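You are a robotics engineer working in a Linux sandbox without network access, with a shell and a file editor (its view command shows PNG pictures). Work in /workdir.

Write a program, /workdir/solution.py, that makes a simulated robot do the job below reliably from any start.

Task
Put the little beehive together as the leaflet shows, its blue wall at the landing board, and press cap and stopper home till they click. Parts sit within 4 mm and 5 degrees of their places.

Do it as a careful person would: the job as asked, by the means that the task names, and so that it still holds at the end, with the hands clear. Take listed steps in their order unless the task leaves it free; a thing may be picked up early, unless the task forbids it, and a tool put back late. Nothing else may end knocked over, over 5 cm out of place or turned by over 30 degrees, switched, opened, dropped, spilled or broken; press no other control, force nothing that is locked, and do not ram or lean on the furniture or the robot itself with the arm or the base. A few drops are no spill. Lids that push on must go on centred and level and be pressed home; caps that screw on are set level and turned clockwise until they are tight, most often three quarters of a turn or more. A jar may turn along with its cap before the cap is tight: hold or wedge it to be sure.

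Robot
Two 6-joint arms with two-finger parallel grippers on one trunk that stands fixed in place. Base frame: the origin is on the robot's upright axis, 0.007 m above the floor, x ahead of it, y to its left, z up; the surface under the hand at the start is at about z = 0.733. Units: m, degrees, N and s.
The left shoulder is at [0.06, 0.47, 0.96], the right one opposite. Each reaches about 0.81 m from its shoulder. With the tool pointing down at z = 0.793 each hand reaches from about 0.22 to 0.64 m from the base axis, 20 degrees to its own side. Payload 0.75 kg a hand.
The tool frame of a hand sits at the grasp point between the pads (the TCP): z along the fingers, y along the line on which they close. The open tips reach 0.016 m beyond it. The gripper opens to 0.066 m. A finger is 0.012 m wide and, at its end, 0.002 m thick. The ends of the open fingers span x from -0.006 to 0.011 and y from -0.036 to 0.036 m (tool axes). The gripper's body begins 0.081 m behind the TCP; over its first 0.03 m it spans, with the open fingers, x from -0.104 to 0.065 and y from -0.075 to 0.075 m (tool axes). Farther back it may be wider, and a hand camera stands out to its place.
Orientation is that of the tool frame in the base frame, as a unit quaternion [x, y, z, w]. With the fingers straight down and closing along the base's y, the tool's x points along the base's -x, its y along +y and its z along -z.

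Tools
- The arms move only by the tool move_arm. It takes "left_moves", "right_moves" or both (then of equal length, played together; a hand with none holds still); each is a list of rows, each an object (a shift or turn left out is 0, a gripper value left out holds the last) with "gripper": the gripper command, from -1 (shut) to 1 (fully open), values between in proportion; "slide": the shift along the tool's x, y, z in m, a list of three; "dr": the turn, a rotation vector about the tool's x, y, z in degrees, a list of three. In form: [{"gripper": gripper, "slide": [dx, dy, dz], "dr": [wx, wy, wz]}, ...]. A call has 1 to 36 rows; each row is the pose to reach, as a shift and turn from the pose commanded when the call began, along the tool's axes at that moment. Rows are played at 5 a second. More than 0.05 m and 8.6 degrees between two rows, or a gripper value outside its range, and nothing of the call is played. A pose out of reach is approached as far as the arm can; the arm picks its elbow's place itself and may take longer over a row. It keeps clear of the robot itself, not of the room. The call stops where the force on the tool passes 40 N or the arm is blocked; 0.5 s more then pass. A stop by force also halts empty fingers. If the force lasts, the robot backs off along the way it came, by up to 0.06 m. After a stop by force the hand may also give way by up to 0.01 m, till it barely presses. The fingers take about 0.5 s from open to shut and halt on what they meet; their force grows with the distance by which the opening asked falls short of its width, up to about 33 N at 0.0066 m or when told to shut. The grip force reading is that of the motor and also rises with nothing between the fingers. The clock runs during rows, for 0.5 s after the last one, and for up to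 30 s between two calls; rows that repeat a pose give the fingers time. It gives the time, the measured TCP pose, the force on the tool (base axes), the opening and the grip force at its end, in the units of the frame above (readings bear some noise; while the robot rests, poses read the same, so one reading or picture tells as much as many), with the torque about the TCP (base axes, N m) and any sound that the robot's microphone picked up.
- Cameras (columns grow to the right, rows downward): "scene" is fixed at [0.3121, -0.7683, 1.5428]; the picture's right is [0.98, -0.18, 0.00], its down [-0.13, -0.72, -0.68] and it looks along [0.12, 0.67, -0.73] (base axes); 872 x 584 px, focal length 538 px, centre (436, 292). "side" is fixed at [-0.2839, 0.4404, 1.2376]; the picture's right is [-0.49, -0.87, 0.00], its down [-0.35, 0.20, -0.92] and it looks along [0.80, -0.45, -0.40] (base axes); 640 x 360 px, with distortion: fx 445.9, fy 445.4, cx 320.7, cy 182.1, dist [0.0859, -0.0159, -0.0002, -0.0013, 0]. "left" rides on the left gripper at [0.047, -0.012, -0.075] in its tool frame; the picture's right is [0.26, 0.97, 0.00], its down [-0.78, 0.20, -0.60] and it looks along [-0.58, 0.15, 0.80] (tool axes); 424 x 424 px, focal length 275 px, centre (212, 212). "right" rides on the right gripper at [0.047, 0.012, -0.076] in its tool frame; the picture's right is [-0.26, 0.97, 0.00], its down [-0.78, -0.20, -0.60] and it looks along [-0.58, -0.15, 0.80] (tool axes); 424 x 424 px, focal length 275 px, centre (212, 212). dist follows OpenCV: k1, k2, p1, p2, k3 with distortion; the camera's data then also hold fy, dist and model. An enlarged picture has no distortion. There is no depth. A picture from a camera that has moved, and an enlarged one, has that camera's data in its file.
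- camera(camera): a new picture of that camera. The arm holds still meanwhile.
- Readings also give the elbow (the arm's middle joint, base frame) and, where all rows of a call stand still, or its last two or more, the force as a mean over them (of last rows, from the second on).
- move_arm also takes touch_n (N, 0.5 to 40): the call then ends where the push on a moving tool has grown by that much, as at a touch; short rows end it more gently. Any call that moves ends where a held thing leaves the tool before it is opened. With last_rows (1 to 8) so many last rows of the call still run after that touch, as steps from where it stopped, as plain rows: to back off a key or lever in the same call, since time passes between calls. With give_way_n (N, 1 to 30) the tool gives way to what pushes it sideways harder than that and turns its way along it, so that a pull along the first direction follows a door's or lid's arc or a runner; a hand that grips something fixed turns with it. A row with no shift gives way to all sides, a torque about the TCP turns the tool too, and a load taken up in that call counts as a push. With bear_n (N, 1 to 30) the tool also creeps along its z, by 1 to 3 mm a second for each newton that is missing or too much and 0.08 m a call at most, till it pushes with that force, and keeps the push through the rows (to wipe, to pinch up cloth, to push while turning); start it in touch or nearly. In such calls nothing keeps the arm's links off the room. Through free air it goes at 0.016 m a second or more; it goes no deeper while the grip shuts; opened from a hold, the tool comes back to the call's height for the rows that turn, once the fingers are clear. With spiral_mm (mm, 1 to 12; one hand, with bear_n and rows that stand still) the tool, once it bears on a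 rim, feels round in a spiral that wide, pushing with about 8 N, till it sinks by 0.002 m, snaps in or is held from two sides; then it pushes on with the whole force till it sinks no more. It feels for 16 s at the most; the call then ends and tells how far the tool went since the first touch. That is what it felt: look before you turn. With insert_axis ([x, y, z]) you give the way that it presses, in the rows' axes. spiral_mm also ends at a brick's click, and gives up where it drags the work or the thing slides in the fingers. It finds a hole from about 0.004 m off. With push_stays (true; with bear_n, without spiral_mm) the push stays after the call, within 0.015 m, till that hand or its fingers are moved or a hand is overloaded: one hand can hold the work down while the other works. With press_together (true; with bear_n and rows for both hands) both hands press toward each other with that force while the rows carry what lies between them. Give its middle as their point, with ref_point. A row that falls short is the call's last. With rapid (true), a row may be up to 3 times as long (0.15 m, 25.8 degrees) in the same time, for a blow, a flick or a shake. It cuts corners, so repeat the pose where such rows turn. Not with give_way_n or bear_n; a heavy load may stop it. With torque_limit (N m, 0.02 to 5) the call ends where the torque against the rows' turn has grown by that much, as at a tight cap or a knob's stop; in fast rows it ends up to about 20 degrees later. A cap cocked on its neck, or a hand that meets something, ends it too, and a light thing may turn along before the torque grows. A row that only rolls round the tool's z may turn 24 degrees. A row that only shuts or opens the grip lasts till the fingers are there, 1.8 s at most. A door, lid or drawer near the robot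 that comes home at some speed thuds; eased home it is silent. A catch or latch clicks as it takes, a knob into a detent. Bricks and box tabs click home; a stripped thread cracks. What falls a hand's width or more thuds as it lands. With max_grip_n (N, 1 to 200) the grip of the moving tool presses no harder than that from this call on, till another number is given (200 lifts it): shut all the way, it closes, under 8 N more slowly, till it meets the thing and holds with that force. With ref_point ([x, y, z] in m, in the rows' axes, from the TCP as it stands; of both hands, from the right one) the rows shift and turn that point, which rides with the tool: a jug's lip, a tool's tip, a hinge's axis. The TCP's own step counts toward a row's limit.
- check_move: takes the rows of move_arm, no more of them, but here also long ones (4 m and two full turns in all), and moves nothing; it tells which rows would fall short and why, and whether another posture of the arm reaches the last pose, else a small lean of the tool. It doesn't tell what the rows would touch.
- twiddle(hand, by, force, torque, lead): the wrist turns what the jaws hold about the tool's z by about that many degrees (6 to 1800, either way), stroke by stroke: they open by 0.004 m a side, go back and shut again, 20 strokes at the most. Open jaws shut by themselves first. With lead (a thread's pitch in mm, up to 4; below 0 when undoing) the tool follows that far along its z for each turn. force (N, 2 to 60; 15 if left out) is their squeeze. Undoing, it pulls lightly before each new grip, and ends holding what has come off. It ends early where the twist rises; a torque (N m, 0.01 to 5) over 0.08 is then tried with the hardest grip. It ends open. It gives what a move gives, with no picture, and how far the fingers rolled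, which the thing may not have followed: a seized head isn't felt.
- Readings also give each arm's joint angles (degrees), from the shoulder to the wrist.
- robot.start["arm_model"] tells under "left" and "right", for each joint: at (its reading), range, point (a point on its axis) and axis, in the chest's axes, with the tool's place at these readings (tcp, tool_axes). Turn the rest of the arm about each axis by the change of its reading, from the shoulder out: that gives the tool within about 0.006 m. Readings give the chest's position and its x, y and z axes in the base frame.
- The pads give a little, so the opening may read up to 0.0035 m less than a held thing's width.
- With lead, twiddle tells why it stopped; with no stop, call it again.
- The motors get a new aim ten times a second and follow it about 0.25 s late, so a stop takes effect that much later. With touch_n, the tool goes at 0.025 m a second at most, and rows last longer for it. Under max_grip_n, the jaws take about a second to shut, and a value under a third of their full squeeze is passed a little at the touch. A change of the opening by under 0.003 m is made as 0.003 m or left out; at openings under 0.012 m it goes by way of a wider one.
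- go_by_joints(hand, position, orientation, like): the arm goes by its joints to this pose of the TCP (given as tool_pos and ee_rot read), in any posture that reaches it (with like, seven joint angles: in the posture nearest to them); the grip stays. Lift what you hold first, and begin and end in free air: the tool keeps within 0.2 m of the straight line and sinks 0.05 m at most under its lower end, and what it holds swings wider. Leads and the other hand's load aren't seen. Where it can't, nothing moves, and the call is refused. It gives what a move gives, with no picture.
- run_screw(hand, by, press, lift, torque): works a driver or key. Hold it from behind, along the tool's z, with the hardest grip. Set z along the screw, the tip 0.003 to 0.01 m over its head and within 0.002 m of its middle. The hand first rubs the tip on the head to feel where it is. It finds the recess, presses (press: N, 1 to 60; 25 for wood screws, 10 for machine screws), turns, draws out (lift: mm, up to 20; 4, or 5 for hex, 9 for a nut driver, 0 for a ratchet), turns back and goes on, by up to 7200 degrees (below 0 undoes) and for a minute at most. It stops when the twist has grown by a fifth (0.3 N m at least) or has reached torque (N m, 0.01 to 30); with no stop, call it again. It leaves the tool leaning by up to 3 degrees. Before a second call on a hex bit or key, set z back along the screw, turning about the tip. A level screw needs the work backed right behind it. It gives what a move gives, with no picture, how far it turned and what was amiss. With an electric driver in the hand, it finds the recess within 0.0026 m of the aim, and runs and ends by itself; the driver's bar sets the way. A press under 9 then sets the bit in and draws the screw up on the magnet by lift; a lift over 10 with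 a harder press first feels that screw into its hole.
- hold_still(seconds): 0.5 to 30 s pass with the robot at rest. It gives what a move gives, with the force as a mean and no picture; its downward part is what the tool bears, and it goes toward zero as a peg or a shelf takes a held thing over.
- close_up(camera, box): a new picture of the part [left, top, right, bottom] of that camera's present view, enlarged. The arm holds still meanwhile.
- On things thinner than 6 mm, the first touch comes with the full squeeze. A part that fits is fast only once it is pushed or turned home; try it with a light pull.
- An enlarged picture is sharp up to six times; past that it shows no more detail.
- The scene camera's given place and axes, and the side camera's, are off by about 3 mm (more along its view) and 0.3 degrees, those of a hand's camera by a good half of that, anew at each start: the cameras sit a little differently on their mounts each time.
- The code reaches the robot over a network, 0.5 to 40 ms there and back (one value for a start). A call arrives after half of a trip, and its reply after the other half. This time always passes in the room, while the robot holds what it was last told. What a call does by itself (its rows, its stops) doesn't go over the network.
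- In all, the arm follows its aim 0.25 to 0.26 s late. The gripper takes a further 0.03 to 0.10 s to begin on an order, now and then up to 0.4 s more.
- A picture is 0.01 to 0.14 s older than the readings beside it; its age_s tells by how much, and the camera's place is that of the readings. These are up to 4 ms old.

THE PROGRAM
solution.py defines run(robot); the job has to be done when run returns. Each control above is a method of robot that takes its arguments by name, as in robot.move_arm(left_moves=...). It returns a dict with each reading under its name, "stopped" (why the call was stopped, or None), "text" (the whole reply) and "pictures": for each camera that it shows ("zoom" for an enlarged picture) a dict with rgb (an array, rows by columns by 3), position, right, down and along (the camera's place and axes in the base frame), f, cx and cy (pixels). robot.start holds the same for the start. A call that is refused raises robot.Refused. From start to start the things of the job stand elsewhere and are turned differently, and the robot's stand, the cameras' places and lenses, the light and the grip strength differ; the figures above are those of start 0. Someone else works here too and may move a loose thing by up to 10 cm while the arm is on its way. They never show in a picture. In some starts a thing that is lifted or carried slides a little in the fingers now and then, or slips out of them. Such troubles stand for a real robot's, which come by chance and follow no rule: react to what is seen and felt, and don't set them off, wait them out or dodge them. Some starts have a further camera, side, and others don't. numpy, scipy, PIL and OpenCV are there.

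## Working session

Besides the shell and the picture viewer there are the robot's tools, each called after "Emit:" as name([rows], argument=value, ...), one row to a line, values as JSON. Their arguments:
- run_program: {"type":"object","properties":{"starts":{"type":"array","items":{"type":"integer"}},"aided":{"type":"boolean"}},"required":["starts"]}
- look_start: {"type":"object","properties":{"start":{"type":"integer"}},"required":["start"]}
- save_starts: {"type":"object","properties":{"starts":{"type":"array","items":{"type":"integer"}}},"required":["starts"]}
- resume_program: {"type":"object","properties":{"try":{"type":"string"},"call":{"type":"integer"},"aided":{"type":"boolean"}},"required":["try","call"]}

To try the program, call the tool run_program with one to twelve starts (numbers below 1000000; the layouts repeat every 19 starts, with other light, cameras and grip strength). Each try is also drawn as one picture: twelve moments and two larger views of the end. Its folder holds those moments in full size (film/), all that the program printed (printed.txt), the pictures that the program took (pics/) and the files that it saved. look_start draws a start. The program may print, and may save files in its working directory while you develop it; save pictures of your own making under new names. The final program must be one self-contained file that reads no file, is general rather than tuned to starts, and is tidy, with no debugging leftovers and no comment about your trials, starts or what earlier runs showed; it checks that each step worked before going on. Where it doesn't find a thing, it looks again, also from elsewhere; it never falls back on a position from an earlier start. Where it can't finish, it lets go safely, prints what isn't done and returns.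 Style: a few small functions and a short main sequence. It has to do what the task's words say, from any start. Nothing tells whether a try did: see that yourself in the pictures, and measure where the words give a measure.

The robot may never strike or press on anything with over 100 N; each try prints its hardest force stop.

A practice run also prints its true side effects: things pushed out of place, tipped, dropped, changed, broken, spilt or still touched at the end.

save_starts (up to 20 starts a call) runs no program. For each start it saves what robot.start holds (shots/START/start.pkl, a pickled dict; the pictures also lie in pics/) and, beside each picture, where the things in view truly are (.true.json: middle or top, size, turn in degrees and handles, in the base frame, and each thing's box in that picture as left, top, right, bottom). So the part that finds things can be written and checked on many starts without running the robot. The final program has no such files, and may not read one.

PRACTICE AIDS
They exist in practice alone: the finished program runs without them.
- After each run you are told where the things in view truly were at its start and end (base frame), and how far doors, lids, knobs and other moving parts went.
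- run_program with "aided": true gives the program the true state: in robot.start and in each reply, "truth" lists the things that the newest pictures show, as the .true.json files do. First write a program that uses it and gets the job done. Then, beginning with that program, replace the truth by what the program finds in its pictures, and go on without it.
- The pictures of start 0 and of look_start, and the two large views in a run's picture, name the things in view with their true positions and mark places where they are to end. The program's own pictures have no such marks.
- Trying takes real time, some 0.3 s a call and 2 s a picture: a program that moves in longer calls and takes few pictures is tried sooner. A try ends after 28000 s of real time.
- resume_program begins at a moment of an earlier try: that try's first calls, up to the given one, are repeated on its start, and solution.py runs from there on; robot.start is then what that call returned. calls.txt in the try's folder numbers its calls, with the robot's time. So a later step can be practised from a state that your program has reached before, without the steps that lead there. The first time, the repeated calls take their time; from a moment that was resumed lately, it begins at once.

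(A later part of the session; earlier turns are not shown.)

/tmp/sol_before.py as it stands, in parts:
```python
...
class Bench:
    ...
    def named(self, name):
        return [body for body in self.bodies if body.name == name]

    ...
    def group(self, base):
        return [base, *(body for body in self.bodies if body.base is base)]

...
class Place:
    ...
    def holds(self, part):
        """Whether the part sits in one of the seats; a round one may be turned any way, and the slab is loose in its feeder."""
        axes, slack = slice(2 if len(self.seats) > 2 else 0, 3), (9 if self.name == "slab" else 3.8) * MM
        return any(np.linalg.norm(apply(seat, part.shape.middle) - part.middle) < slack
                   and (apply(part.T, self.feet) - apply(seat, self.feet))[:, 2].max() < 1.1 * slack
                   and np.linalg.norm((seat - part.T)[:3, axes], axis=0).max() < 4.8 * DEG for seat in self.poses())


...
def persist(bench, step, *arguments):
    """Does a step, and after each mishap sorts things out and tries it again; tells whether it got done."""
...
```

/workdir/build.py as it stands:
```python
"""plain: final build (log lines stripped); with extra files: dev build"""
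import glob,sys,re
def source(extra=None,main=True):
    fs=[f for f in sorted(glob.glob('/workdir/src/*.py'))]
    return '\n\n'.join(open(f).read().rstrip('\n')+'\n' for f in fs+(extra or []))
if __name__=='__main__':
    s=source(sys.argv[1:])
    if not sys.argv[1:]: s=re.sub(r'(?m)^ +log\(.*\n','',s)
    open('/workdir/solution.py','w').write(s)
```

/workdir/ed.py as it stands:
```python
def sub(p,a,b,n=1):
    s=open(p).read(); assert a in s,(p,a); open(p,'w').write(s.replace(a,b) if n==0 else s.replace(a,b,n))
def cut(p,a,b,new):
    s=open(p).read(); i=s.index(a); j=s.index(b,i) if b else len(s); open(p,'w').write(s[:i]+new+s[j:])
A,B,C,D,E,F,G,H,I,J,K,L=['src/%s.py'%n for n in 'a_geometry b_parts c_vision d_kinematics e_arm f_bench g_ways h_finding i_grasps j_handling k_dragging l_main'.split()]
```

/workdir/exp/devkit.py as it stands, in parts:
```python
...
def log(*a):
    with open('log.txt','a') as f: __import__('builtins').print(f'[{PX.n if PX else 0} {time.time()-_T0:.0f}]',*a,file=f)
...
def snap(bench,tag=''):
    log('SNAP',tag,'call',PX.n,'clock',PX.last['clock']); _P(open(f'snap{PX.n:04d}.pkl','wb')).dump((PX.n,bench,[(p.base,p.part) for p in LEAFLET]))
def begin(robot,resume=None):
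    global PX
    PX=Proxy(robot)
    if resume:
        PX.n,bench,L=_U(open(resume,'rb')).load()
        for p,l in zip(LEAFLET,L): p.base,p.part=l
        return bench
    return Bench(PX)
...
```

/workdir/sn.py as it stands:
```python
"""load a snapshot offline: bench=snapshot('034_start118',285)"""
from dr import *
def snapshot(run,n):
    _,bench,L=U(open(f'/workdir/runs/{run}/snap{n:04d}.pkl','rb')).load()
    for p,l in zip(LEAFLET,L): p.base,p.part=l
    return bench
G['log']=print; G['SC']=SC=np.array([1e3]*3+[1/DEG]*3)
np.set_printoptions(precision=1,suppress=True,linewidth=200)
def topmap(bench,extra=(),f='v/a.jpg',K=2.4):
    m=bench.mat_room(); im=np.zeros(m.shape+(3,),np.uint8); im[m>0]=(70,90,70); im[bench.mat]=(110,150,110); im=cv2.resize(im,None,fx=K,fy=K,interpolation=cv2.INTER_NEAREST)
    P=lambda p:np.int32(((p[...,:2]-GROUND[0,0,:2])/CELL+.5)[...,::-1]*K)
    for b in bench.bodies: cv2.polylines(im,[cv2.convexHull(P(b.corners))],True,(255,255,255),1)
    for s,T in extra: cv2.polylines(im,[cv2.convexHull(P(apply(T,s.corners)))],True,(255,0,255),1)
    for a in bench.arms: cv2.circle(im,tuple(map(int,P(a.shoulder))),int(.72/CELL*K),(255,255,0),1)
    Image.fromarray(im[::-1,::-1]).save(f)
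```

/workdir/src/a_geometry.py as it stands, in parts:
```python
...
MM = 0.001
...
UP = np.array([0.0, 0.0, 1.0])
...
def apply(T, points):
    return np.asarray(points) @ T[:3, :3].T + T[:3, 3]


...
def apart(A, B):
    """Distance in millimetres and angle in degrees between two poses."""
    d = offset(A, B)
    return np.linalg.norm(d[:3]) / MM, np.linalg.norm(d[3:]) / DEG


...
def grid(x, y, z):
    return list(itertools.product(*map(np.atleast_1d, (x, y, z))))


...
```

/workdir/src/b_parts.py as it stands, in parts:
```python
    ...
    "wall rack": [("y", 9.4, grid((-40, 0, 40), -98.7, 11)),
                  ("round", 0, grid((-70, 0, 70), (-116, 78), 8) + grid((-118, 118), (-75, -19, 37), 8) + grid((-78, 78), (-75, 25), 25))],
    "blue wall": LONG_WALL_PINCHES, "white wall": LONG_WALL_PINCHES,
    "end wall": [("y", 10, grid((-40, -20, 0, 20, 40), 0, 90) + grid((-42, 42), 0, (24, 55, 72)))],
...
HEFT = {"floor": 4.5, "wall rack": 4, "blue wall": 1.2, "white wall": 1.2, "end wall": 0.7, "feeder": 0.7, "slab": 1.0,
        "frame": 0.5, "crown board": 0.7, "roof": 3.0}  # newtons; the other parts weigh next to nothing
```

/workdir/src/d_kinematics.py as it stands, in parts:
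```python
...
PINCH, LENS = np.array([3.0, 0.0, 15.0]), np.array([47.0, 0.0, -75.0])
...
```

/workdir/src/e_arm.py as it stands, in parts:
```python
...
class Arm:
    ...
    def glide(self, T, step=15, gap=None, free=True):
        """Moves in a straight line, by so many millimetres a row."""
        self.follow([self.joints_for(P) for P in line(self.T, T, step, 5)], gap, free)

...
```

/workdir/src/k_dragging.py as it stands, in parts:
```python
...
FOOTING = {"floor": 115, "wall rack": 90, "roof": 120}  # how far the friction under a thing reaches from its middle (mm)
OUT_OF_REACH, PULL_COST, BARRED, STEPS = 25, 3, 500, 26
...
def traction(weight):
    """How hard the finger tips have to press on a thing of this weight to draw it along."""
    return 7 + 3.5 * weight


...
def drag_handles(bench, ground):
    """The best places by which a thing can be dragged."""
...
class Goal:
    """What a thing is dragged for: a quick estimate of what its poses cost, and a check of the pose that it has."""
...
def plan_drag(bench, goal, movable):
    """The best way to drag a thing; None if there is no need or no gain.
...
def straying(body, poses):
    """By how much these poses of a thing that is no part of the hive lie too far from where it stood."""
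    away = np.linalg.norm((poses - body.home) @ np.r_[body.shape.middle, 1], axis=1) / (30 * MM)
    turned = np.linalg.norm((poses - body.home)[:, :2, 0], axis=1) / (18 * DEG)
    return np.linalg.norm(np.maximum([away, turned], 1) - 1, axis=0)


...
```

```bash
cd /workdir && sed -n 1,330p src/k_dragging.py | cut -c1-200
```

```text
# ---------------------------------------------------------------- drawing things within reach

FOOTING = {"floor": 115, "wall rack": 90, "roof": 120}  # how far the friction under a thing reaches from its middle (mm)
OUT_OF_REACH, PULL_COST, BARRED, STEPS = 25, 3, 500, 26
SLANTS = (10, 18, 25, 32, 38)  # how far the fingers may lean that drag the rack by a wall
COURSES = np.exp(1j * np.arange(0, 360, 5) * DEG)


def wrists(tools):
    return tools[..., :3, 3] - HAND_LENGTH * tools[..., :3, 2]


@functools.cache
def placing_needs(place):
    """Where over the floor a wrist may be to set a part in, and at what cost."""
    part, grasps = Body(place.name, SHAPES[place.name], np.eye(4)), grasps_of(place.name)
    hive = [Body("floor", SHAPES["floor"], np.eye(4))]
    hive += [Body(done.name, SHAPES[done.name], done.seats[0]) for done in LEAFLET[:LEAFLET.index(place)]]
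    hands, options = hand_balls(grasps.width + 5), []
    for seat in place.seats[:2]:
        cost = grasps.price + slant_cost(part, grasps.T, seat) + nearness_cost(placed(shift(z=place.drop) @ seat @ grasps.T, hands), hive)
        options.append(np.c_[wrists(shift(z=place.entry + HOVER) @ seat @ grasps.T), cost][cost < cost.min() + 5])
    return np.unique(np.vstack(options).round(3), axis=0)


def picking_needs(bench, part, ground, options=None, chosen=True):
    """Where over its ground a wrist may be to pinch a part, and at what cost."""
    grasps, needs = grasps_of(part.name), []
    for degrees, price in options or leans(part):
        k = np.isfinite(grasps.spans(degrees)) & chosen
        tools, hands = part.T @ grasps.askew(degrees)[k], hand_balls(grasps.spans(degrees)[k] + 8)
        cost = nearness_cost(placed(tools, hands), [bench.table, *(b for b in bench.group(ground) if b is not part)])
        cost += 2 * price + grasps.price[k] + twist_cost(part, grasps.T[k], tools) * (not options) + 4 * (1 + tools[:, 2, 2]) ** 2
        needs.append(np.c_[wrists(inv(ground.T) @ tools), cost][cost < 2 * OUT_OF_REACH])
    return np.unique(np.vstack(needs).round(3), axis=0)


def reach_cost(arms, needs, poses):
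    """For each pose of a level ground, how hard it is for the arms to meet all these needs."""
    if len(poses) > 2000:
        return np.concatenate([reach_cost(arms, needs, half) for half in np.array_split(poses, 2)])
    shoulders = np.array([arm.shoulder for arm in arms]) - poses[:, None, :3, 3]
    shoulders, total = np.float32(shoulders @ poses[:, :3, :3]), 0
    for options in map(np.float32, needs):
        at = options[:, :3]
        span = np.sqrt((shoulders ** 2).sum(2)[..., None] + (at ** 2).sum(1) - 2 * shoulders @ at.T)
        span += 2.3 * np.maximum(shoulders[:1, :, 2:] - at[:, 2] + 0.02, 0) ** 2  # the upper arm does not go below the level
        over = np.maximum(span - 0.545, 0)
        total += (options[:, 3] + np.where(span < 0.592, (over / 0.028) ** 2, OUT_OF_REACH + 300 * (over - 0.04))).min((1, 2), initial=1e4)
    return total


def traction(weight):
    """How hard the finger tips have to press on a thing of this weight to draw it along."""
    return 7 + 3.5 * weight


class Handle:
    """A place by which an arm can drag a thing, with all its grips and the cost of taking each of them now."""

    def __init__(self, bench, ground, arm, part, options, costs, here):
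        grasps = grasps_of(part.name)
        self.arm, self.part, self.point = arm, part, (inv(ground.T) @ part.T @ grasps.at[here.argmax()])[:3, 3]
        fitting = np.isfinite([grasps.spans(lean) for lean, _ in options]) & here
        self.costs, self.grips = costs[fitting], [(k, options[j][0]) for j, k in zip(*np.nonzero(fitting))]
        self.holds = np.vstack([inv(ground.T) @ part.T @ grasps.askew(lean)[k] for (lean, _), k in zip(options, fitting)])
        self.needs = picking_needs(bench, part, ground, options, here)
        weight = sum(HEFT.get(body.name, 0) for body in bench.group(ground))
        self.press = traction(weight) * (part is ground and self.point[2] > ground.shape.high[2])
        self.ground, self.footing = ground, FOOTING[ground.name] * MM * (2.5 if self.press else 1)
        self.friction = max(0.8 * weight, 0.3 * self.press)
        self.toil = PULL_COST + (self.point - ground.shape.middle)[2] / (60 * MM)
        self.inward = (np.clip(self.point, ground.shape.low, ground.shape.high) - self.point) * [1, 1, 0]  # for a push

    def tipping(self, courses):
        """How hard a wall has to be held down, for the force with which it is drawn along its pocket."""
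        x, _, z = self.point
        return racked(self.part) * np.abs(courses.real) * (z - 20 * MM) / (self.part.shape.high[0] - np.sign(courses.real) * x)

    @property
    def awkward(self):
        """What a step costs on each of the courses, as the thing itself has them."""
        angle = lambda way: np.abs(np.angle(COURSES * (way @ [1, -1j, 0]))) / DEG
        return (np.interp(angle(self.ground.shape.middle - self.point), (0, 90), (0.3, 0))
                + np.interp(angle(self.inward) * self.inward.any(), (15, 32, 33), (0, 0.6, BARRED))
                + np.interp(self.tipping(COURSES), (0.35, 1, 1.01), (0, 1.6, BARRED)))

    def stiff(self):
        """The same handle, with the wrist keeping the thing from turning as it would."""
        handle = copy.copy(self)
        handle.footing, handle.toil = 2.5 * self.footing, self.toil + PULL_COST
        return handle

    def like(self, other):
        return self.footing == other.footing and np.allclose(self.point, other.point)

    def reaches(self, arm, poses, obstacles):
        """Which grips an arm can have at which poses of the thing."""
        postures = backward(arm.shoulder, poses @ self.holds[:, None])
        clear = np.isfinite(strain(postures))
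        clear[clear] = room(arm.balls(postures[clear], 30), obstacles) > 8 * MM
        return clear

    def best_grip(self, bench, poses, obstacles):
        """How many of these poses the best grip reaches, how many all grips of both arms reach, and that grip."""
        own, others = [self.reaches(arm, poses, obstacles) for arm in (self.arm, bench.other(self.arm))]
        reached = np.cumprod(own, 1).sum(1)
        best = np.argmin(self.costs + (reached < len(poses)) * PULL_COST + 10 / (reached + 0.01))
        return reached[best], np.cumprod((own | others).sum(0) > 2).sum(), (self, *self.grips[best])


def drag_handles(bench, ground):
    """The best places by which a thing can be dragged."""
    parts, found = [body for body in bench.group(ground) if body.name.endswith(("floor", "roof", "wall", "rack", "board"))], []
    for part, arm in itertools.product(parts, bench.arms):
        options, places = [(degrees, price / 3) for degrees, price in leans(part)], grasps_of(part.name).at[:, :3, 3]
        if racked(part):
            options = [(int(sign * slant - lean_of(part)), (slant - SLANTS[0]) / 4) for slant in SLANTS for sign in (-1, 1)]
        costs = np.array([pick_costs(bench, arm, part, 0, [option])[0] for option in options])
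        for here in (places == np.unique(places, axis=0)[:, None]).all(2):
            found.append((costs[:, here].min(), arm, part, options, costs, here))
    handles = [Handle(bench, ground, *rest) for cost, *rest in sorted(found, key=first)[:14] if np.isfinite(cost)]
    handles += [handle.stiff() for handle in handles if racked(handle.part) and handle.point[1] < -80 * MM]
    return [handle for handle in handles if handle.press < 25]


def spots(poses, points):
    """Where over the table these points of a stack of frames are, as complex numbers."""
    return ((poses[..., :2, :3] @ points[..., None])[..., 0] + poses[..., :2, 3]) @ [1, 1j]


def pivots(point, yaws):
    """Turns about the upright through a point."""
    return np.array([pose(point) @ turn("z", yaw) @ pose(-point) for yaw in yaws])


def drawn(ground, footings, poses, points, steps):
    """The poses that a thing comes to when a point of it is drawn by a short step."""
    hand = spots(poses, points)
    lever = hand - spots(poses, ground.shape.centre)
    swing = (lever.conj() * steps).imag / (footings ** 2 + np.abs(lever) ** 2)
    origin, M = hand * (1 - np.exp(1j * swing)) + steps, np.zeros_like(poses) + np.eye(4)
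    M[..., :3, :3], M[..., 0, 3], M[..., 1, 3] = about("z", swing), origin.real, origin.imag
    return M @ poses


def trail(handle, point, goal):
    """The poses that a thing goes through when a point of it is drawn straight to a spot."""
    poses = [handle.ground.T]
    for left in (3, 2, 1):
        poses.append(drawn(handle.ground, handle.footing, poses[-1], point, (goal - spots(poses[-1], point)) / left))
    return np.array(poses)


class Hindrances:
    """The things on the table and the mat's edge (None), as a dragged thing meets them, with the price of each."""

    def __init__(self, bench, ground, movable):
        self.rim = outline(ground.shape, ground.T)
        self.bodies = [None, *(body for body in bench.resting(*bench.group(ground)) if not body.base)]
        maps = [distances(footprint(body.shape, [body.T])) if body else bench.mat_room() for body in self.bodies]
        self.maps = np.int8(np.clip(np.stack(maps, -1), -99, 99))
        self.prices = np.array([3 + min(least_pick_cost(bench, body), BARRED) + (body.shape.radius / (38 * MM)) ** 2
                                if body in movable else BARRED for body in self.bodies])
        self.elbow_room = [40 if body in movable and body.shape.radius < 0.1 else 0 for body in self.bodies]
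        self.at_first = np.maximum(self.gaps(ground.T), np.where(self.prices < 8, 14, -99))

    def gaps(self, poses):
        return self.maps[cells(placed(np.float32(poses), self.rim))].min(-2)

    def met(self, poses, step):
        """Which of them are in the way to these poses, and which would be too near if the thing stayed there."""
        gaps = self.gaps(poses)
        return gaps < np.minimum(self.at_first - 4 + step / 2, 12), gaps < np.minimum(self.at_first - 4, self.elbow_room)


def spread_drags(bench, ground, handles, hindrances):
    """Grows the ways to drag a thing step by step. Gives for each pose its handle, its way, its cost and what has to go."""
    choice = np.repeat(np.arange(len(handles)), 12)
    poses, course = np.tile(ground.T, (len(choice), 1, 1)), np.arange(len(choice)) * 30 * DEG
    struck, ways = np.zeros((len(choice), 1), bool), np.zeros((len(choice), STEPS), int)
    points, footings, awkward, toil = map(np.array, zip(*((h.point, h.footing, h.awkward, h.toil) for h in handles)))
    toil, effort, seen = toil[choice], np.zeros(len(choice)), np.zeros(0)
    for step in range(STEPS):
        k = np.repeat(np.arange(len(choice)), 12000 // max(len(choice), 1))
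        choice, course, effort, ways = choice[k], course[k] + bench.random.normal(0, 0.35, len(k)), effort[k], ways[k]
        poses = drawn(ground, footings[choice], poses[k], points[choice], 15 * MM * np.exp(1j * course))
        middles, (passing, staying) = spots(poses, ground.shape.middle), hindrances.met(poses, step)
        yaws, struck = np.arctan2(poses[:, 1, 0], poses[:, 0, 0]), struck[k] | passing
        toil = toil[k] + 0.1 + 0.04 * step + awkward[choice, np.int32(np.rint((course - yaws) / (5 * DEG))) % len(COURSES)]
        prices = struck @ hindrances.prices
        marks = np.c_[middles.real, middles.imag, yaws, course, choice, prices] / [0.01, 0.01, 0.08, 1.5, 1, 5]
        marks = np.rint(marks) @ 200.0 ** np.arange(6)
        k = np.argsort(toil + 0.3 * effort)
        k = k[np.unique(marks[k], return_index=True)[1]]
        k = bench.random.permutation(k[(prices[k] + toil[k] < BARRED) & ~np.isin(marks[k], seen)])[:4000]
        for j, handle in enumerate(handles):
            mine = k[choice[k] == j]
            effort[mine] = np.maximum(effort[mine], reach_cost(bench.arms, [handle.needs], poses[mine]))
        k = k[effort[k] < OUT_OF_REACH]
        choice, course, effort, ways, poses, struck, toil = (values[k] for values in (choice, course, effort, ways, poses, struck, toil))
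        ways[:, step:], seen = len(seen) + np.arange(len(k))[:, None], np.r_[seen, marks[k]]
        yield poses, choice, ways, toil + 0.3 * effort + (struck | staying[k]) @ hindrances.prices, struck | staying[k]


def later_pick_cost(bench, part, site):
    """How hard a part will be to pick up once the hive stands at this site."""
    later, part = copy.copy(bench), copy.copy(part)
    later.bodies = [Body("hive", HIVE, site), *(body for body in bench.bodies if body.name not in ("floor", part.name))]
    face_arms(later, part)
    return least_pick_cost(later, part)


class Goal:
    """What a thing is dragged for: a quick estimate of what its poses cost, and a check of the pose that it has."""

    def __init__(self, ground, estimate, enough, check=lambda: 0):
        self.ground, self.estimate, self.enough, self.check = ground, estimate, enough, check

    def cost(self, bench, T):
        group, now = bench.group(self.ground), self.ground.T
        move(group, T)
        checked = self.check()
        move(group, now)
        return max(checked, self.estimate(T[None])[0])


def plan_drag(bench, goal, movable):
    """The best way to drag a thing; None if there is no need or no gain.

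    Gives the first grip, the poses of the whole way, how many of them that grip reaches, and the loose things in the way.
    """
    ground, now = goal.ground, goal.cost(bench, goal.ground.T)
    if now * bench.urgency < goal.enough or not (handles := drag_handles(bench, ground)):
        return None
    hindrances = Hindrances(bench, ground, movable)
    poses, choice, ways, cost, struck = map(np.concatenate, zip(*spread_drags(bench, ground, handles, hindrances)))
    cost, after = cost / bench.urgency, goal.estimate(poses)
    near = lambda k: np.linalg.norm((poses - poses[k])[:, :2, ::3] * [0.15, 1], axis=(1, 2)) < 22 * MM
    for _ in range(120):
        if (cost + after).min(initial=now) >= 0.9 * now:
            break
        end = np.argmin(cost + after)
        way, loose = np.unique(ways[end]), list(itertools.compress(hindrances.bodies, struck[end]))
        obstacles, alike = [TRUNK, *bench.resting(*bench.group(ground), *loose)], filter(handles[choice[end]].like, handles)
        reached, covered, grip = max((handle.best_grip(bench, poses[way], obstacles) for handle in alike), key=first)
        if (stuck := max(covered, reached) if reached > 1 else reached) < len(way):
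            cost[(near(way[stuck])[ways] if stuck > 2 else ways == way[stuck]).any(1) & (choice == choice[end])] = np.inf
        elif (truly := goal.cost(bench, poses[end])) > after[end] + 2:
            after = np.maximum(after, truly * near(end))
        else:
            log('   drag plan', ground.name, 'merit %.1f from %.1f' % (truly, now), offset(ground.T, poses[end])[[0, 1, 5]] * SC[[0, 1, 5]], reached, 'of', len(way), 'try', _, len(poses), [b.name for 
            return grip, poses[way], reached, loose
    return None


def pull(handle, way, holds, lead):
    """Takes a thing through some poses by the first of the holds that reaches; gives its likely pose and the joints' next lead."""
    arm, point = handle.arm, apply(holds[0], PINCH * MM)
    start, (begin, end) = spots(arm.T, PINCH * MM), spots(way[[0, -1]], point)
    tools = pose(np.array([(start - begin).real, (start - begin).imag, 0])) @ way[1:] @ holds[:, None]
    tools = tools[np.argmin(np.maximum(np.linalg.norm(wrists(tools) - arm.shoulder, axis=2).max(1), 0.59))]
    slid = np.diff(spots(way[[0, -1]], handle.ground.shape.centre))[0]
    push = handle.friction * slid / np.sqrt(abs(slid * (end - begin)))
    press = handle.press + 0.5 * handle.tipping(push / (way[0, :2, 0] @ [1, 1j]))
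    short = arm.haul(tools, np.array([push.real, push.imag, -press]), lead)
    return trail(handle, point, begin + spots(arm.T, PINCH * MM) - start)[-1], np.clip(0.8 * lead + 0.7 * short, -2 * DEG, 2 * DEG)


def ease_back(bench, arm, wall, k, tool):
    """Takes the hand back with a wall that may have tipped up in its pocket; if the wall has come out, the hand keeps it."""
    arm.glide(tool, 4, free=False)
    seats = [leaning(wall, degrees) for degrees in (-8, 0, 8)]
    look_among(bench, wall, swings(arm, grasps_of(wall.name).T[k]), seats)
    if np.greater(apart(wall.T, seats[1]), (10, 24)).any():
        seize(arm, wall, k)
        raise Trouble(f"the {wall.name} has come out of the rack")


def drag(bench, grip, poses):
    """Pinches a thing and draws it over the mat by stages, looking after each; the wrist turns along with it."""
    (handle, k, lean), lead = grip, 0
    arm, part, ground = handle.arm, handle.part, handle.ground
    park(bench, bench.other(arm))
    slant = lean_of(part) + lean if racked(part) else lean
    pinch(bench, arm, part, k, lean)
    slants = np.linspace(np.copysign(SLANTS[0], slant), slant, 6) - lean_of(part) if racked(part) else np.linspace(0, slant, 6)
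    holds = inv(ground.T) @ part.T @ np.array([grasps_of(part.name).askew(degrees)[k] for degrees in slants])
    holds = pose(0.7 * handle.inward) @ holds
    point = apply(holds[0], PINCH * MM)
    slips = [*pivots(point, (0, -5, 5)), *(shift(y=y) for y in (-15, 15, 30) if racked(part))]
    for done, goal in enumerate(poses[:0:-3][::-1] if len(poses) > 1 else poses):
        way = trail(handle, point, spots(goal, point))
        spare = room(placed(way, ground.shape.balls), bench.resting(*bench.group(ground)), 7 * MM)
        if done and (spare.min() < spare[0] - 3 * MM or apart(way[-1], goal)[1] > 15):
            break
        T, lead = pull(handle, way, holds, lead)
        locate(bench, ground, [*(T @ slip for slip in slips), *way[:2]])
        log('   stage', offset(way[0], way[-1])[[0, 1, 5]] * SC[[0, 1, 5]], 'went', offset(way[0], ground.T)[[0, 1, 5]] * SC[[0, 1, 5]], 'footing', handle.footing, 'crept', (apply(inv(ground.T) @ arm.
        crept = (apply(inv(ground.T) @ arm.T, PINCH * MM) - point) * [1, not racked(part), 1]
        if np.linalg.norm(crept) > 9 * MM + np.linalg.norm(handle.inward):
            if racked(part):
                ease_back(bench, arm, part, k, pose(-ground.T[:3, :3] @ crept) @ arm.T)
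            break
    let_go(bench, arm, part)
    locate(bench, ground, [ground.T @ slip for slip in slips])
    log('   DRAGGED', offset(poses[-1], ground.T) * SC)


# ---------------------------------------------------------------- making room

def free_seats(bench, arm, part, attitude, swept):
    """Poses on the bare mat, clear of the swept area and apart from each other, that suit a part, with their costs."""
    taken = np.any([footprint(body.shape, [body.T]) for body in bench.resting(part)], 0)
    spare = np.minimum(np.minimum(distances(swept) - 10, distances(taken)), bench.mat_room() - 15 + part.shape.radius / (6 * MM))
    turned = [bench.table.T @ turn("z", heading(part.T @ inv(attitude)) + yaw) @ attitude for yaw in range(-90, 91, 15)]
    seats = (np.array([pose(spot) for spot in GROUND[::4, ::4][spare[::4, ::4] > 20]])[:, None] @ turned).reshape(-1, 4, 4)
    gap = spare[cells(placed(np.float32(seats), outline(part.shape, attitude)))].min(1)
    few = bench.random.permutation(np.nonzero(gap > 12)[0])[:3000]
    seats, gap, model = seats[few], gap[few], Body(part.name, part.shape, turned[0])
    cost = reach_cost([arm], [picking_needs(bench, model, bench.table)], seats @ inv(model.T) @ bench.table.T)
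    cost += (np.maximum(50 - gap, 0) / 25) ** 2 + np.linalg.norm((seats - part.T) * [0.3, 0.3, 0.3, 4], axis=(1, 2))
    for _ in range(30):
        if cost.min(initial=np.inf) < 15:
            k = cost.argmin()
            yield cost[k], seats[k]
            cost[np.linalg.norm((seats - seats[k]) * ([part.shape.radius / 2] * 3 + [1]), axis=(1, 2)) < 40 * MM] = np.inf


def possible_holds(bench, arm, part):
```

```bash
cd /workdir && sed -n 330,470p src/k_dragging.py | cut -c1-200 | grep -A200 "^def straying"; awk '/SNAP TIDY/{f=1} f' runs/062_start182/log.txt | head -12 | cut -c1-200; grep -E "^171[5-8]" runs/062_start182/calls.txt | cut -c1-260; grep -h "STIFFNESS =" src/*.py; grep -h "hauled.*-[12][0-9]\.[0-9 ]*\] read" runs/062*/log.txt | head -5 | cut -c1-160
```

```text
def straying(body, poses):
    """By how much these poses of a thing that is no part of the hive lie too far from where it stood."""
    away = np.linalg.norm((poses - body.home) @ np.r_[body.shape.middle, 1], axis=1) / (30 * MM)
    turned = np.linalg.norm((poses - body.home)[:, :2, 0], axis=1) / (18 * DEG)
    return np.linalg.norm(np.maximum([away, turned], 1) - 1, axis=0)


[1704 2021] SNAP TIDY call 1704 clock 1474.1
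[1704 2022]    drag plan wall rack merit 0.0 from 120.3 [162.5 144.6 -19. ] 19 of 19 try 0 14004 []
[1705 2025] PINCH left wall rack lean 0 at [-78. -75.  25.] z [-0.4  0.6 -0.7] y [-0.9 -0.5  0. ] 0.0 q [-52.2  56.2  66.8  56.7  47.7 -97.6]
[1711 2030] look wall rack 0.36/1416 moved [ 0.4 -0.3 -0.1  0.   0.  -0.1] 5 views all 0.40 cpu 1.6
[1715 2033] look wall rack 0.35/833 moved [-0.2 -0.1 -0.   0.   0.  -0.1] 3 views all 0.39 cpu 0.3
[1715 2033] settle left 0 calls miss 0.21 [ 1.2  0.  -0.9  0.   0.1 -0.5]
[1716 2034] settle left 0 calls miss 0.68 [ 0.3 -0.2 -1.  -0.3 -0.1  0.1]
[1718 2036] move_arm ['stopped in row 8 (left hand): the force on the tool passed its limit at 40 N (the readings are from after the stop); the commanded pose is now the measured one']
[1718 2036] PRINT stopped in row 8 (left hand): the force on the tool passed its limit at 40 N (the readings are from after the stop); the commanded pose is now the measured one
[1718 2036] RECOVER
[1726 2044] look floor 0.44/1027 moved [-0.4  0.8 -0.1  0.   0.   0.1] 4 views all 0.42 cpu 0.8
[1726 2045]    drag plan wall rack merit 0.0 from 120.2 [154.4 140.9 -18.2] 18 of 18 try 0 12517 []
1715 1488.3 s close_up
1716 1489.7 s move_arm
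1717 1490.8 s move_arm
1718 1492.8 s move_arm
STIFFNESS = np.array([75, 265, 230, 45, 50, 15])  # N m per radian
[1679 1725]    hauled [ -5.2   0.  -17.5] read [12.2 -2.6 12.7] gap 0.0 short [ 6.3 -0.7 -0.3 -0.2 -1.1 -0.7]
[1873 2187]    hauled [  5.7  -1.5 -21. ] read [-15.5   8.8  25.7] gap 0.0 short [11.4  8.1 -0.4 -0.  -0.8  0.6]
[1905 2214]    hauled [  5.7  -1.1 -21. ] read [-14.4   7.6  28.2] gap 0.0 short [10.6  9.5 -0.   0.  -0.6  0.6]
[2023 2324]    hauled [  5.8  -0.  -21. ] read [-13.7   5.3  27. ] gap 0.0 short [11.1 10.6 -0.1  0.3 -0.8  0.3]
```

```bash
cd /workdir && grep -A24 "^def bring(" src/k_dragging.py | cut -c1-200; grep -n "traction\|\.press" src/*.py | cut -c1-150; sed -n 1,45p src/i_grasps.py | cut -c1-190
```

```text
def bring(bench, goal, reserved=False):
    """Drags a thing, in as many pulls as are of use, to where its pose has the least cost; tells whether it was moved."""
    ground, movable, moved = goal.ground, bench.loose(), False
    for _ in range(8):
        if not (plan := plan_drag(bench, goal, movable)):
            break
        grip, poses, reached, loose = plan
        swept, site = footprint(ground.shape, poses) | reserved, poses[-1] if ground is bench.floor else bench.floor.T
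        for part in sorted(loose, key=lambda body: (body.shape.radius < 0.1, body.name == "roof", least_pick_cost(bench, body))):
            if not set_aside(bench, part, swept, site):
                movable.remove(part)
                break
        else:
            if ground is bench.floor:
                fetch_hemmed_in(bench, swept, site)
            drag(bench, grip, poses[:reached])
            moved = True
    return moved


def picking_goal(bench, ground, site):
    """To get at the roof, or at all the walls in their rack, with the hive at this site."""
    parts = bench.group(ground)[1:] or [ground]
    needs = [picking_needs(bench, part, ground) for part in parts]
    ground.home = ground.T if ground.home is None else ground.home
src/k_dragging.py:53:def traction(weight):
src/k_dragging.py:69:        self.press = traction(weight) * (part is ground and self.point[2] > ground.shape.high[2])
src/k_dragging.py:70:        self.ground, self.footing = ground, FOOTING[ground.name] * MM * (2.5 if self.press else 1)
src/k_dragging.py:71:        self.friction = max(0.8 * weight, 0.3 * self.press)
src/k_dragging.py:124:    return [handle for handle in handles if handle.press < 25]
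src/k_dragging.py:265:    press = handle.press + 0.5 * handle.tipping(push / (way[0, :2, 0] @ [1, 1j]))
src/k_flat.py:52:                arm.haul([step @ arm.T], traction(HEFT.get(part.name, 0)) * (0.3 * course - UP))
# ---------------------------------------------------------------- choosing grasps

LIFT, HOVER = 24, 12
HAND_OVER_COST = 3.0
CLOSING = {"x": [turn("z", 90)], "y": [np.eye(4)], "z": [turn("x", 90)], "round": [turn("z", a) for a in range(0, 180, 30)]}


class Grasps:
    """All the ways to pinch a shape: tool poses in its frame, with the widths between the fingers."""

    def __init__(self, name):
        options = [(shift(*point) @ axes, turn("y", tilt) @ turn("z", flip) @ shift(*-PINCH), width, price)
                   for pinches, price in ((PINCHES, 0), (SHALLOW_PINCHES, 4))
                   for axis, width, points in pinches.get(name, ()) for point in points for axes in CLOSING[axis]
                   for tilt in range(0, 360, 15) for flip in (0, 180)]
        at, tool, width, price = map(np.array, zip(*options))
        self.model = Body(name, SHAPES[name], np.eye(4))
        free = self.fits(at @ tool, width)
        self.at, self.tool, self.width, self.price = at[free], tool[free], width[free], price[free]
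        self.T = self.at @ self.tool

    def fits(self, tools, widths):
        return room(placed(tools, hand_balls(widths + 4)), [self.model]) > 0.4 * MM

    def askew(self, degrees):
        """The same grasps with the fingers leaning against the faces that they pinch."""
        tools = self.tool.copy()
        tools[:, 1, 3] -= 6 * MM * tools[:, 2, 2] * np.sin(degrees * DEG)
        return self.at @ turn("x", degrees) @ tools

    @functools.cache
    def spans(self, degrees):
        """The widths that leaning fingers have to get round; infinite where they would reach too deep."""
        spans = np.full(len(self.T), np.inf)
        for extra in range(15, -1, -3):
            spans = np.where(self.fits(self.askew(degrees), self.width + extra), self.width + extra, spans)
        return np.where((self.width > 0) | (degrees == 0), spans, np.inf)

    def beside(self, hold, width):
        """The cost of each grasp as a second one, while another hand has this hold."""
        coarse = np.r_[0, 1, 5, 8, 11, 13:22, 22, 23, 27, 30, 33, 35:len(hand_balls(0))]
        if not hasattr(self, "balls"):
            self.balls = placed(self.T, hand_balls(self.width + 12)[:, coarse]).astype(np.float32)
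        gap = room_between(placed(hold, hand_balls(width + 12)[coarse]).astype(np.float32), self.balls) / MM
        facing = np.maximum(-self.T[:, :3, 2] @ hold[:3, 2], 0)
```

```bash
cd /workdir && python3 - <<'E'
from ed import *
sub(B,"grid((-78, 78), (-75, 25), 25))],","grid((-68, 68), 0, 25) + grid((-30, 30), -46.3, 25))],")
sub(B,"(-75, -19, 37), 8) + grid((-68","(-75, -19, 37), 8)\n                   + grid((-68")
cut(K,"def traction","class Handle","")
sub('src/k_flat.py',"traction(HEFT.get(part.name, 0)) * (0.3 * course - UP)","(7 + 3.5 * HEFT.get(part.name, 0)) * (0.3 * course - UP)")
cut(K,"        weight = sum(HEFT","    def tipping",'''        self.ground, self.footing = ground, FOOTING[ground.name] * MM
        self.friction = 0.8 * sum(HEFT.get(body.name, 0) for body in bench.group(ground))
        self.toil = PULL_COST + (self.point - ground.shape.middle)[2] / (60 * MM)
        self.hooked = part is ground and self.point[2] > ground.shape.high[2]  # with the shut fingers at the end of a pocket
        self.inward = (np.clip(self.point, ground.shape.low, ground.shape.high) - self.point) * [1, 1, 0]  # for a push
        if self.hooked:
            self.inward = np.array([np.copysign(28, self.point[0]), 0, -13]) * MM

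''')
sub(K,"np.interp(angle(self.inward) * self.inward.any(), (15, 32, 33)","np.interp(angle(self.inward) * self.inward.any() / (1 + 2 * self.hooked), (15, 32, 33)")
sub(K,"if handle.press < 25]","if handle.friction < 4 or not handle.hooked]")
sub(K,"press = handle.press + 0.5","press = 2 * handle.hooked + 0.5")
sub(K,"""    point = apply(holds[0], PINCH * MM)
    slips""","""    point = apply(holds[0], PINCH * MM)
    if handle.hooked:
        arm.glide(ground.T @ holds[0], 5, free=False)
    slips""")
sub(K,"> 9 * MM + np.linalg.norm(handle.inward):","> (22 if handle.inward.any() else 9) * MM:")
E
cat > exp/tip.py <<'E'
_print=print
def print(*a): log('PRINT',*a); _print(str(a[0])[:90])
def run(robot):
    bench=begin(robot,'/workdir/runs/062_start182/snap1704.pkl')
    for step in (put_rack_back,stand_back): persist(bench,step)
    snap(bench,'END'); r=bench.named('wall rack')[0]; print(str(apart(r.T,r.home)))
E
python3 build.py exp/devkit.py exp/tip.py; cat > /tmp/e.py <<'E'
from sn import *
bench=snapshot('062_start182',1704); rack=bench.named('wall rack')[0]
for h in drag_handles(bench,rack): print(h.arm.side,h.point*1e3,h.costs.min())
p=plan_drag(bench,Goal(rack, lambda poses: np.interp(straying(rack, poses), (0, 0.3, 20), (0, 25, 300)), 24),[]); print(p[0][0].point*1e3)
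E
export OMP_NUM_THREADS=1 OPENBLAS_NUM_THREADS=1 && PYTHONPATH=$PYTHONPATH:/workdir python3 /tmp/e.py
```

```text
right [ 40.  -98.7  11. ] 0.024026050209656143
left [-30.  -46.3  25. ] 0.07028464436046782
right [ -0.  -98.7  11. ] 0.0966734610826335
right [ 30.  -46.3  25. ] 0.1055590306364314
right [118. -75.   8.] 0.13245624305922254
right [  70. -116.    8.] 0.30699139048169377
left [ 30.  -46.3  25. ] 0.33333479131190613
right [68. -0. 25.] 0.40986306800934524
left [-118.  -19.    8.] 0.6338615475328433
right [  -0. -116.    8.] 0.6473278742978763
left [  70. -116.    8.] 0.65476083203036
right [118. -19.   8.] 0.708748747493942
left [ -0.  -98.7  11. ] 0.7856142543409395
right [-40.  -98.7  11. ] 0.8188127613282832
   drag plan wall rack merit 71.9 from 120.3 [ 97.8  41.9 -16.5] 5 of 13 try 10 11571 []
[ 40.  -98.7  11. ]
```

```bash
cd /workdir && python3 - <<'E'
from ed import *
sub(B,"grid((-30, 30), -46.3, 25)","grid((-30, 30), (-88.2, -46.3), 25)")
sub(K,"sorted(found, key=first)[:14]","sorted(found, key=first)[:14 if parts[1:] else 24]")
E
python3 build.py exp/devkit.py exp/tip.py; cat > /tmp/e.py <<'E'
from sn import *
bench=snapshot('062_start182',1704); rack=bench.named('wall rack')[0]; T=rack.T
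for rep in range(3):
  rack.T=T
  for k in range(8):
    p=plan_drag(bench,Goal(rack, lambda poses: np.interp(straying(rack, poses), (0, 0.3, 20), (0, 25, 300)), 24),[])
    if not p: break
    print(p[0][0].arm.side,p[0][0].point*1e3); rack.T=p[1][p[2]-1]
  print('==',apart(rack.T,rack.home))
E
export OMP_NUM_THREADS=1 OPENBLAS_NUM_THREADS=1 && PYTHONPATH=$PYTHONPATH:/workdir python3 /tmp/e.py
```

```text
   drag plan wall rack merit 66.4 from 120.3 [113.6  45.6 -14.7] 5 of 14 try 10 14599 []
right [ 40.  -98.7  11. ]
   drag plan wall rack merit 54.6 from 106.2 [ 60.   73.8 -47.2] 12 of 12 try 8 10688 []
left [-30.  -88.2  25. ]
== (np.float64(109.25159036403763), np.float64(20.04323096507638))
   drag plan wall rack merit 71.7 from 120.3 [ 93.   38.8 -49.9] 13 of 13 try 5 13828 []
left [-30.  -88.2  25. ]
== (np.float64(146.75112481591233), np.float64(38.11245763369567))
   drag plan wall rack merit 70.9 from 120.3 [ 85.3  51.2 -26.4] 10 of 10 try 8 13843 []
left [-30.  -46.3  25. ]
   drag plan wall rack merit 48.8 from 70.9 [49.6 19.1 -6.7] 4 of 4 try 0 8128 []
left [118. -75.   8.]
== (np.float64(96.74372127566144), np.float64(21.323802914850205))
```

```bash
cd /workdir && wc -l src/*.py && cat exp/tip.py
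```

```text
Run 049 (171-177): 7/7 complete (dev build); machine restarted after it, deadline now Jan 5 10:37
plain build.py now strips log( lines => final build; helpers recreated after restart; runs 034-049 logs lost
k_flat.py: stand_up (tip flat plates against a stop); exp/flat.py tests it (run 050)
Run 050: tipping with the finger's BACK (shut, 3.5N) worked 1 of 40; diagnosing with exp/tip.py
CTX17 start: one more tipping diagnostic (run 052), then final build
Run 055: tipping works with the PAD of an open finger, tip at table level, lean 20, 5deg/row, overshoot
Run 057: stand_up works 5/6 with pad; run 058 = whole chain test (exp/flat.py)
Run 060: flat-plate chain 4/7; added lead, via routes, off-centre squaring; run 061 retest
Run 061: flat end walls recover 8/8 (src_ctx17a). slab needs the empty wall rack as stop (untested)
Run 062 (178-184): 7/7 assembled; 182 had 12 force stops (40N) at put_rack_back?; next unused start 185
   189 src/a_geometry.py
   124 src/b_parts.py
   226 src/c_vision.py
   139 src/d_kinematics.py
   226 src/e_arm.py
   239 src/f_bench.py
    81 src/g_ways.py
   374 src/h_finding.py
   247 src/i_grasps.py
   288 src/j_handling.py
   473 src/k_dragging.py
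   144 src/k_flat.py
    82 src/l_main.py
  2832 total
_print=print
def print(*a): log('PRINT',*a); _print(str(a[0])[:90])
def run(robot):
    bench=begin(robot,'/workdir/runs/062_start182/snap1704.pkl')
    for step in (put_rack_back,stand_back): persist(bench,step)
    snap(bench,'END'); r=bench.named('wall rack')[0]; print(str(apart(r.T,r.home)))
```

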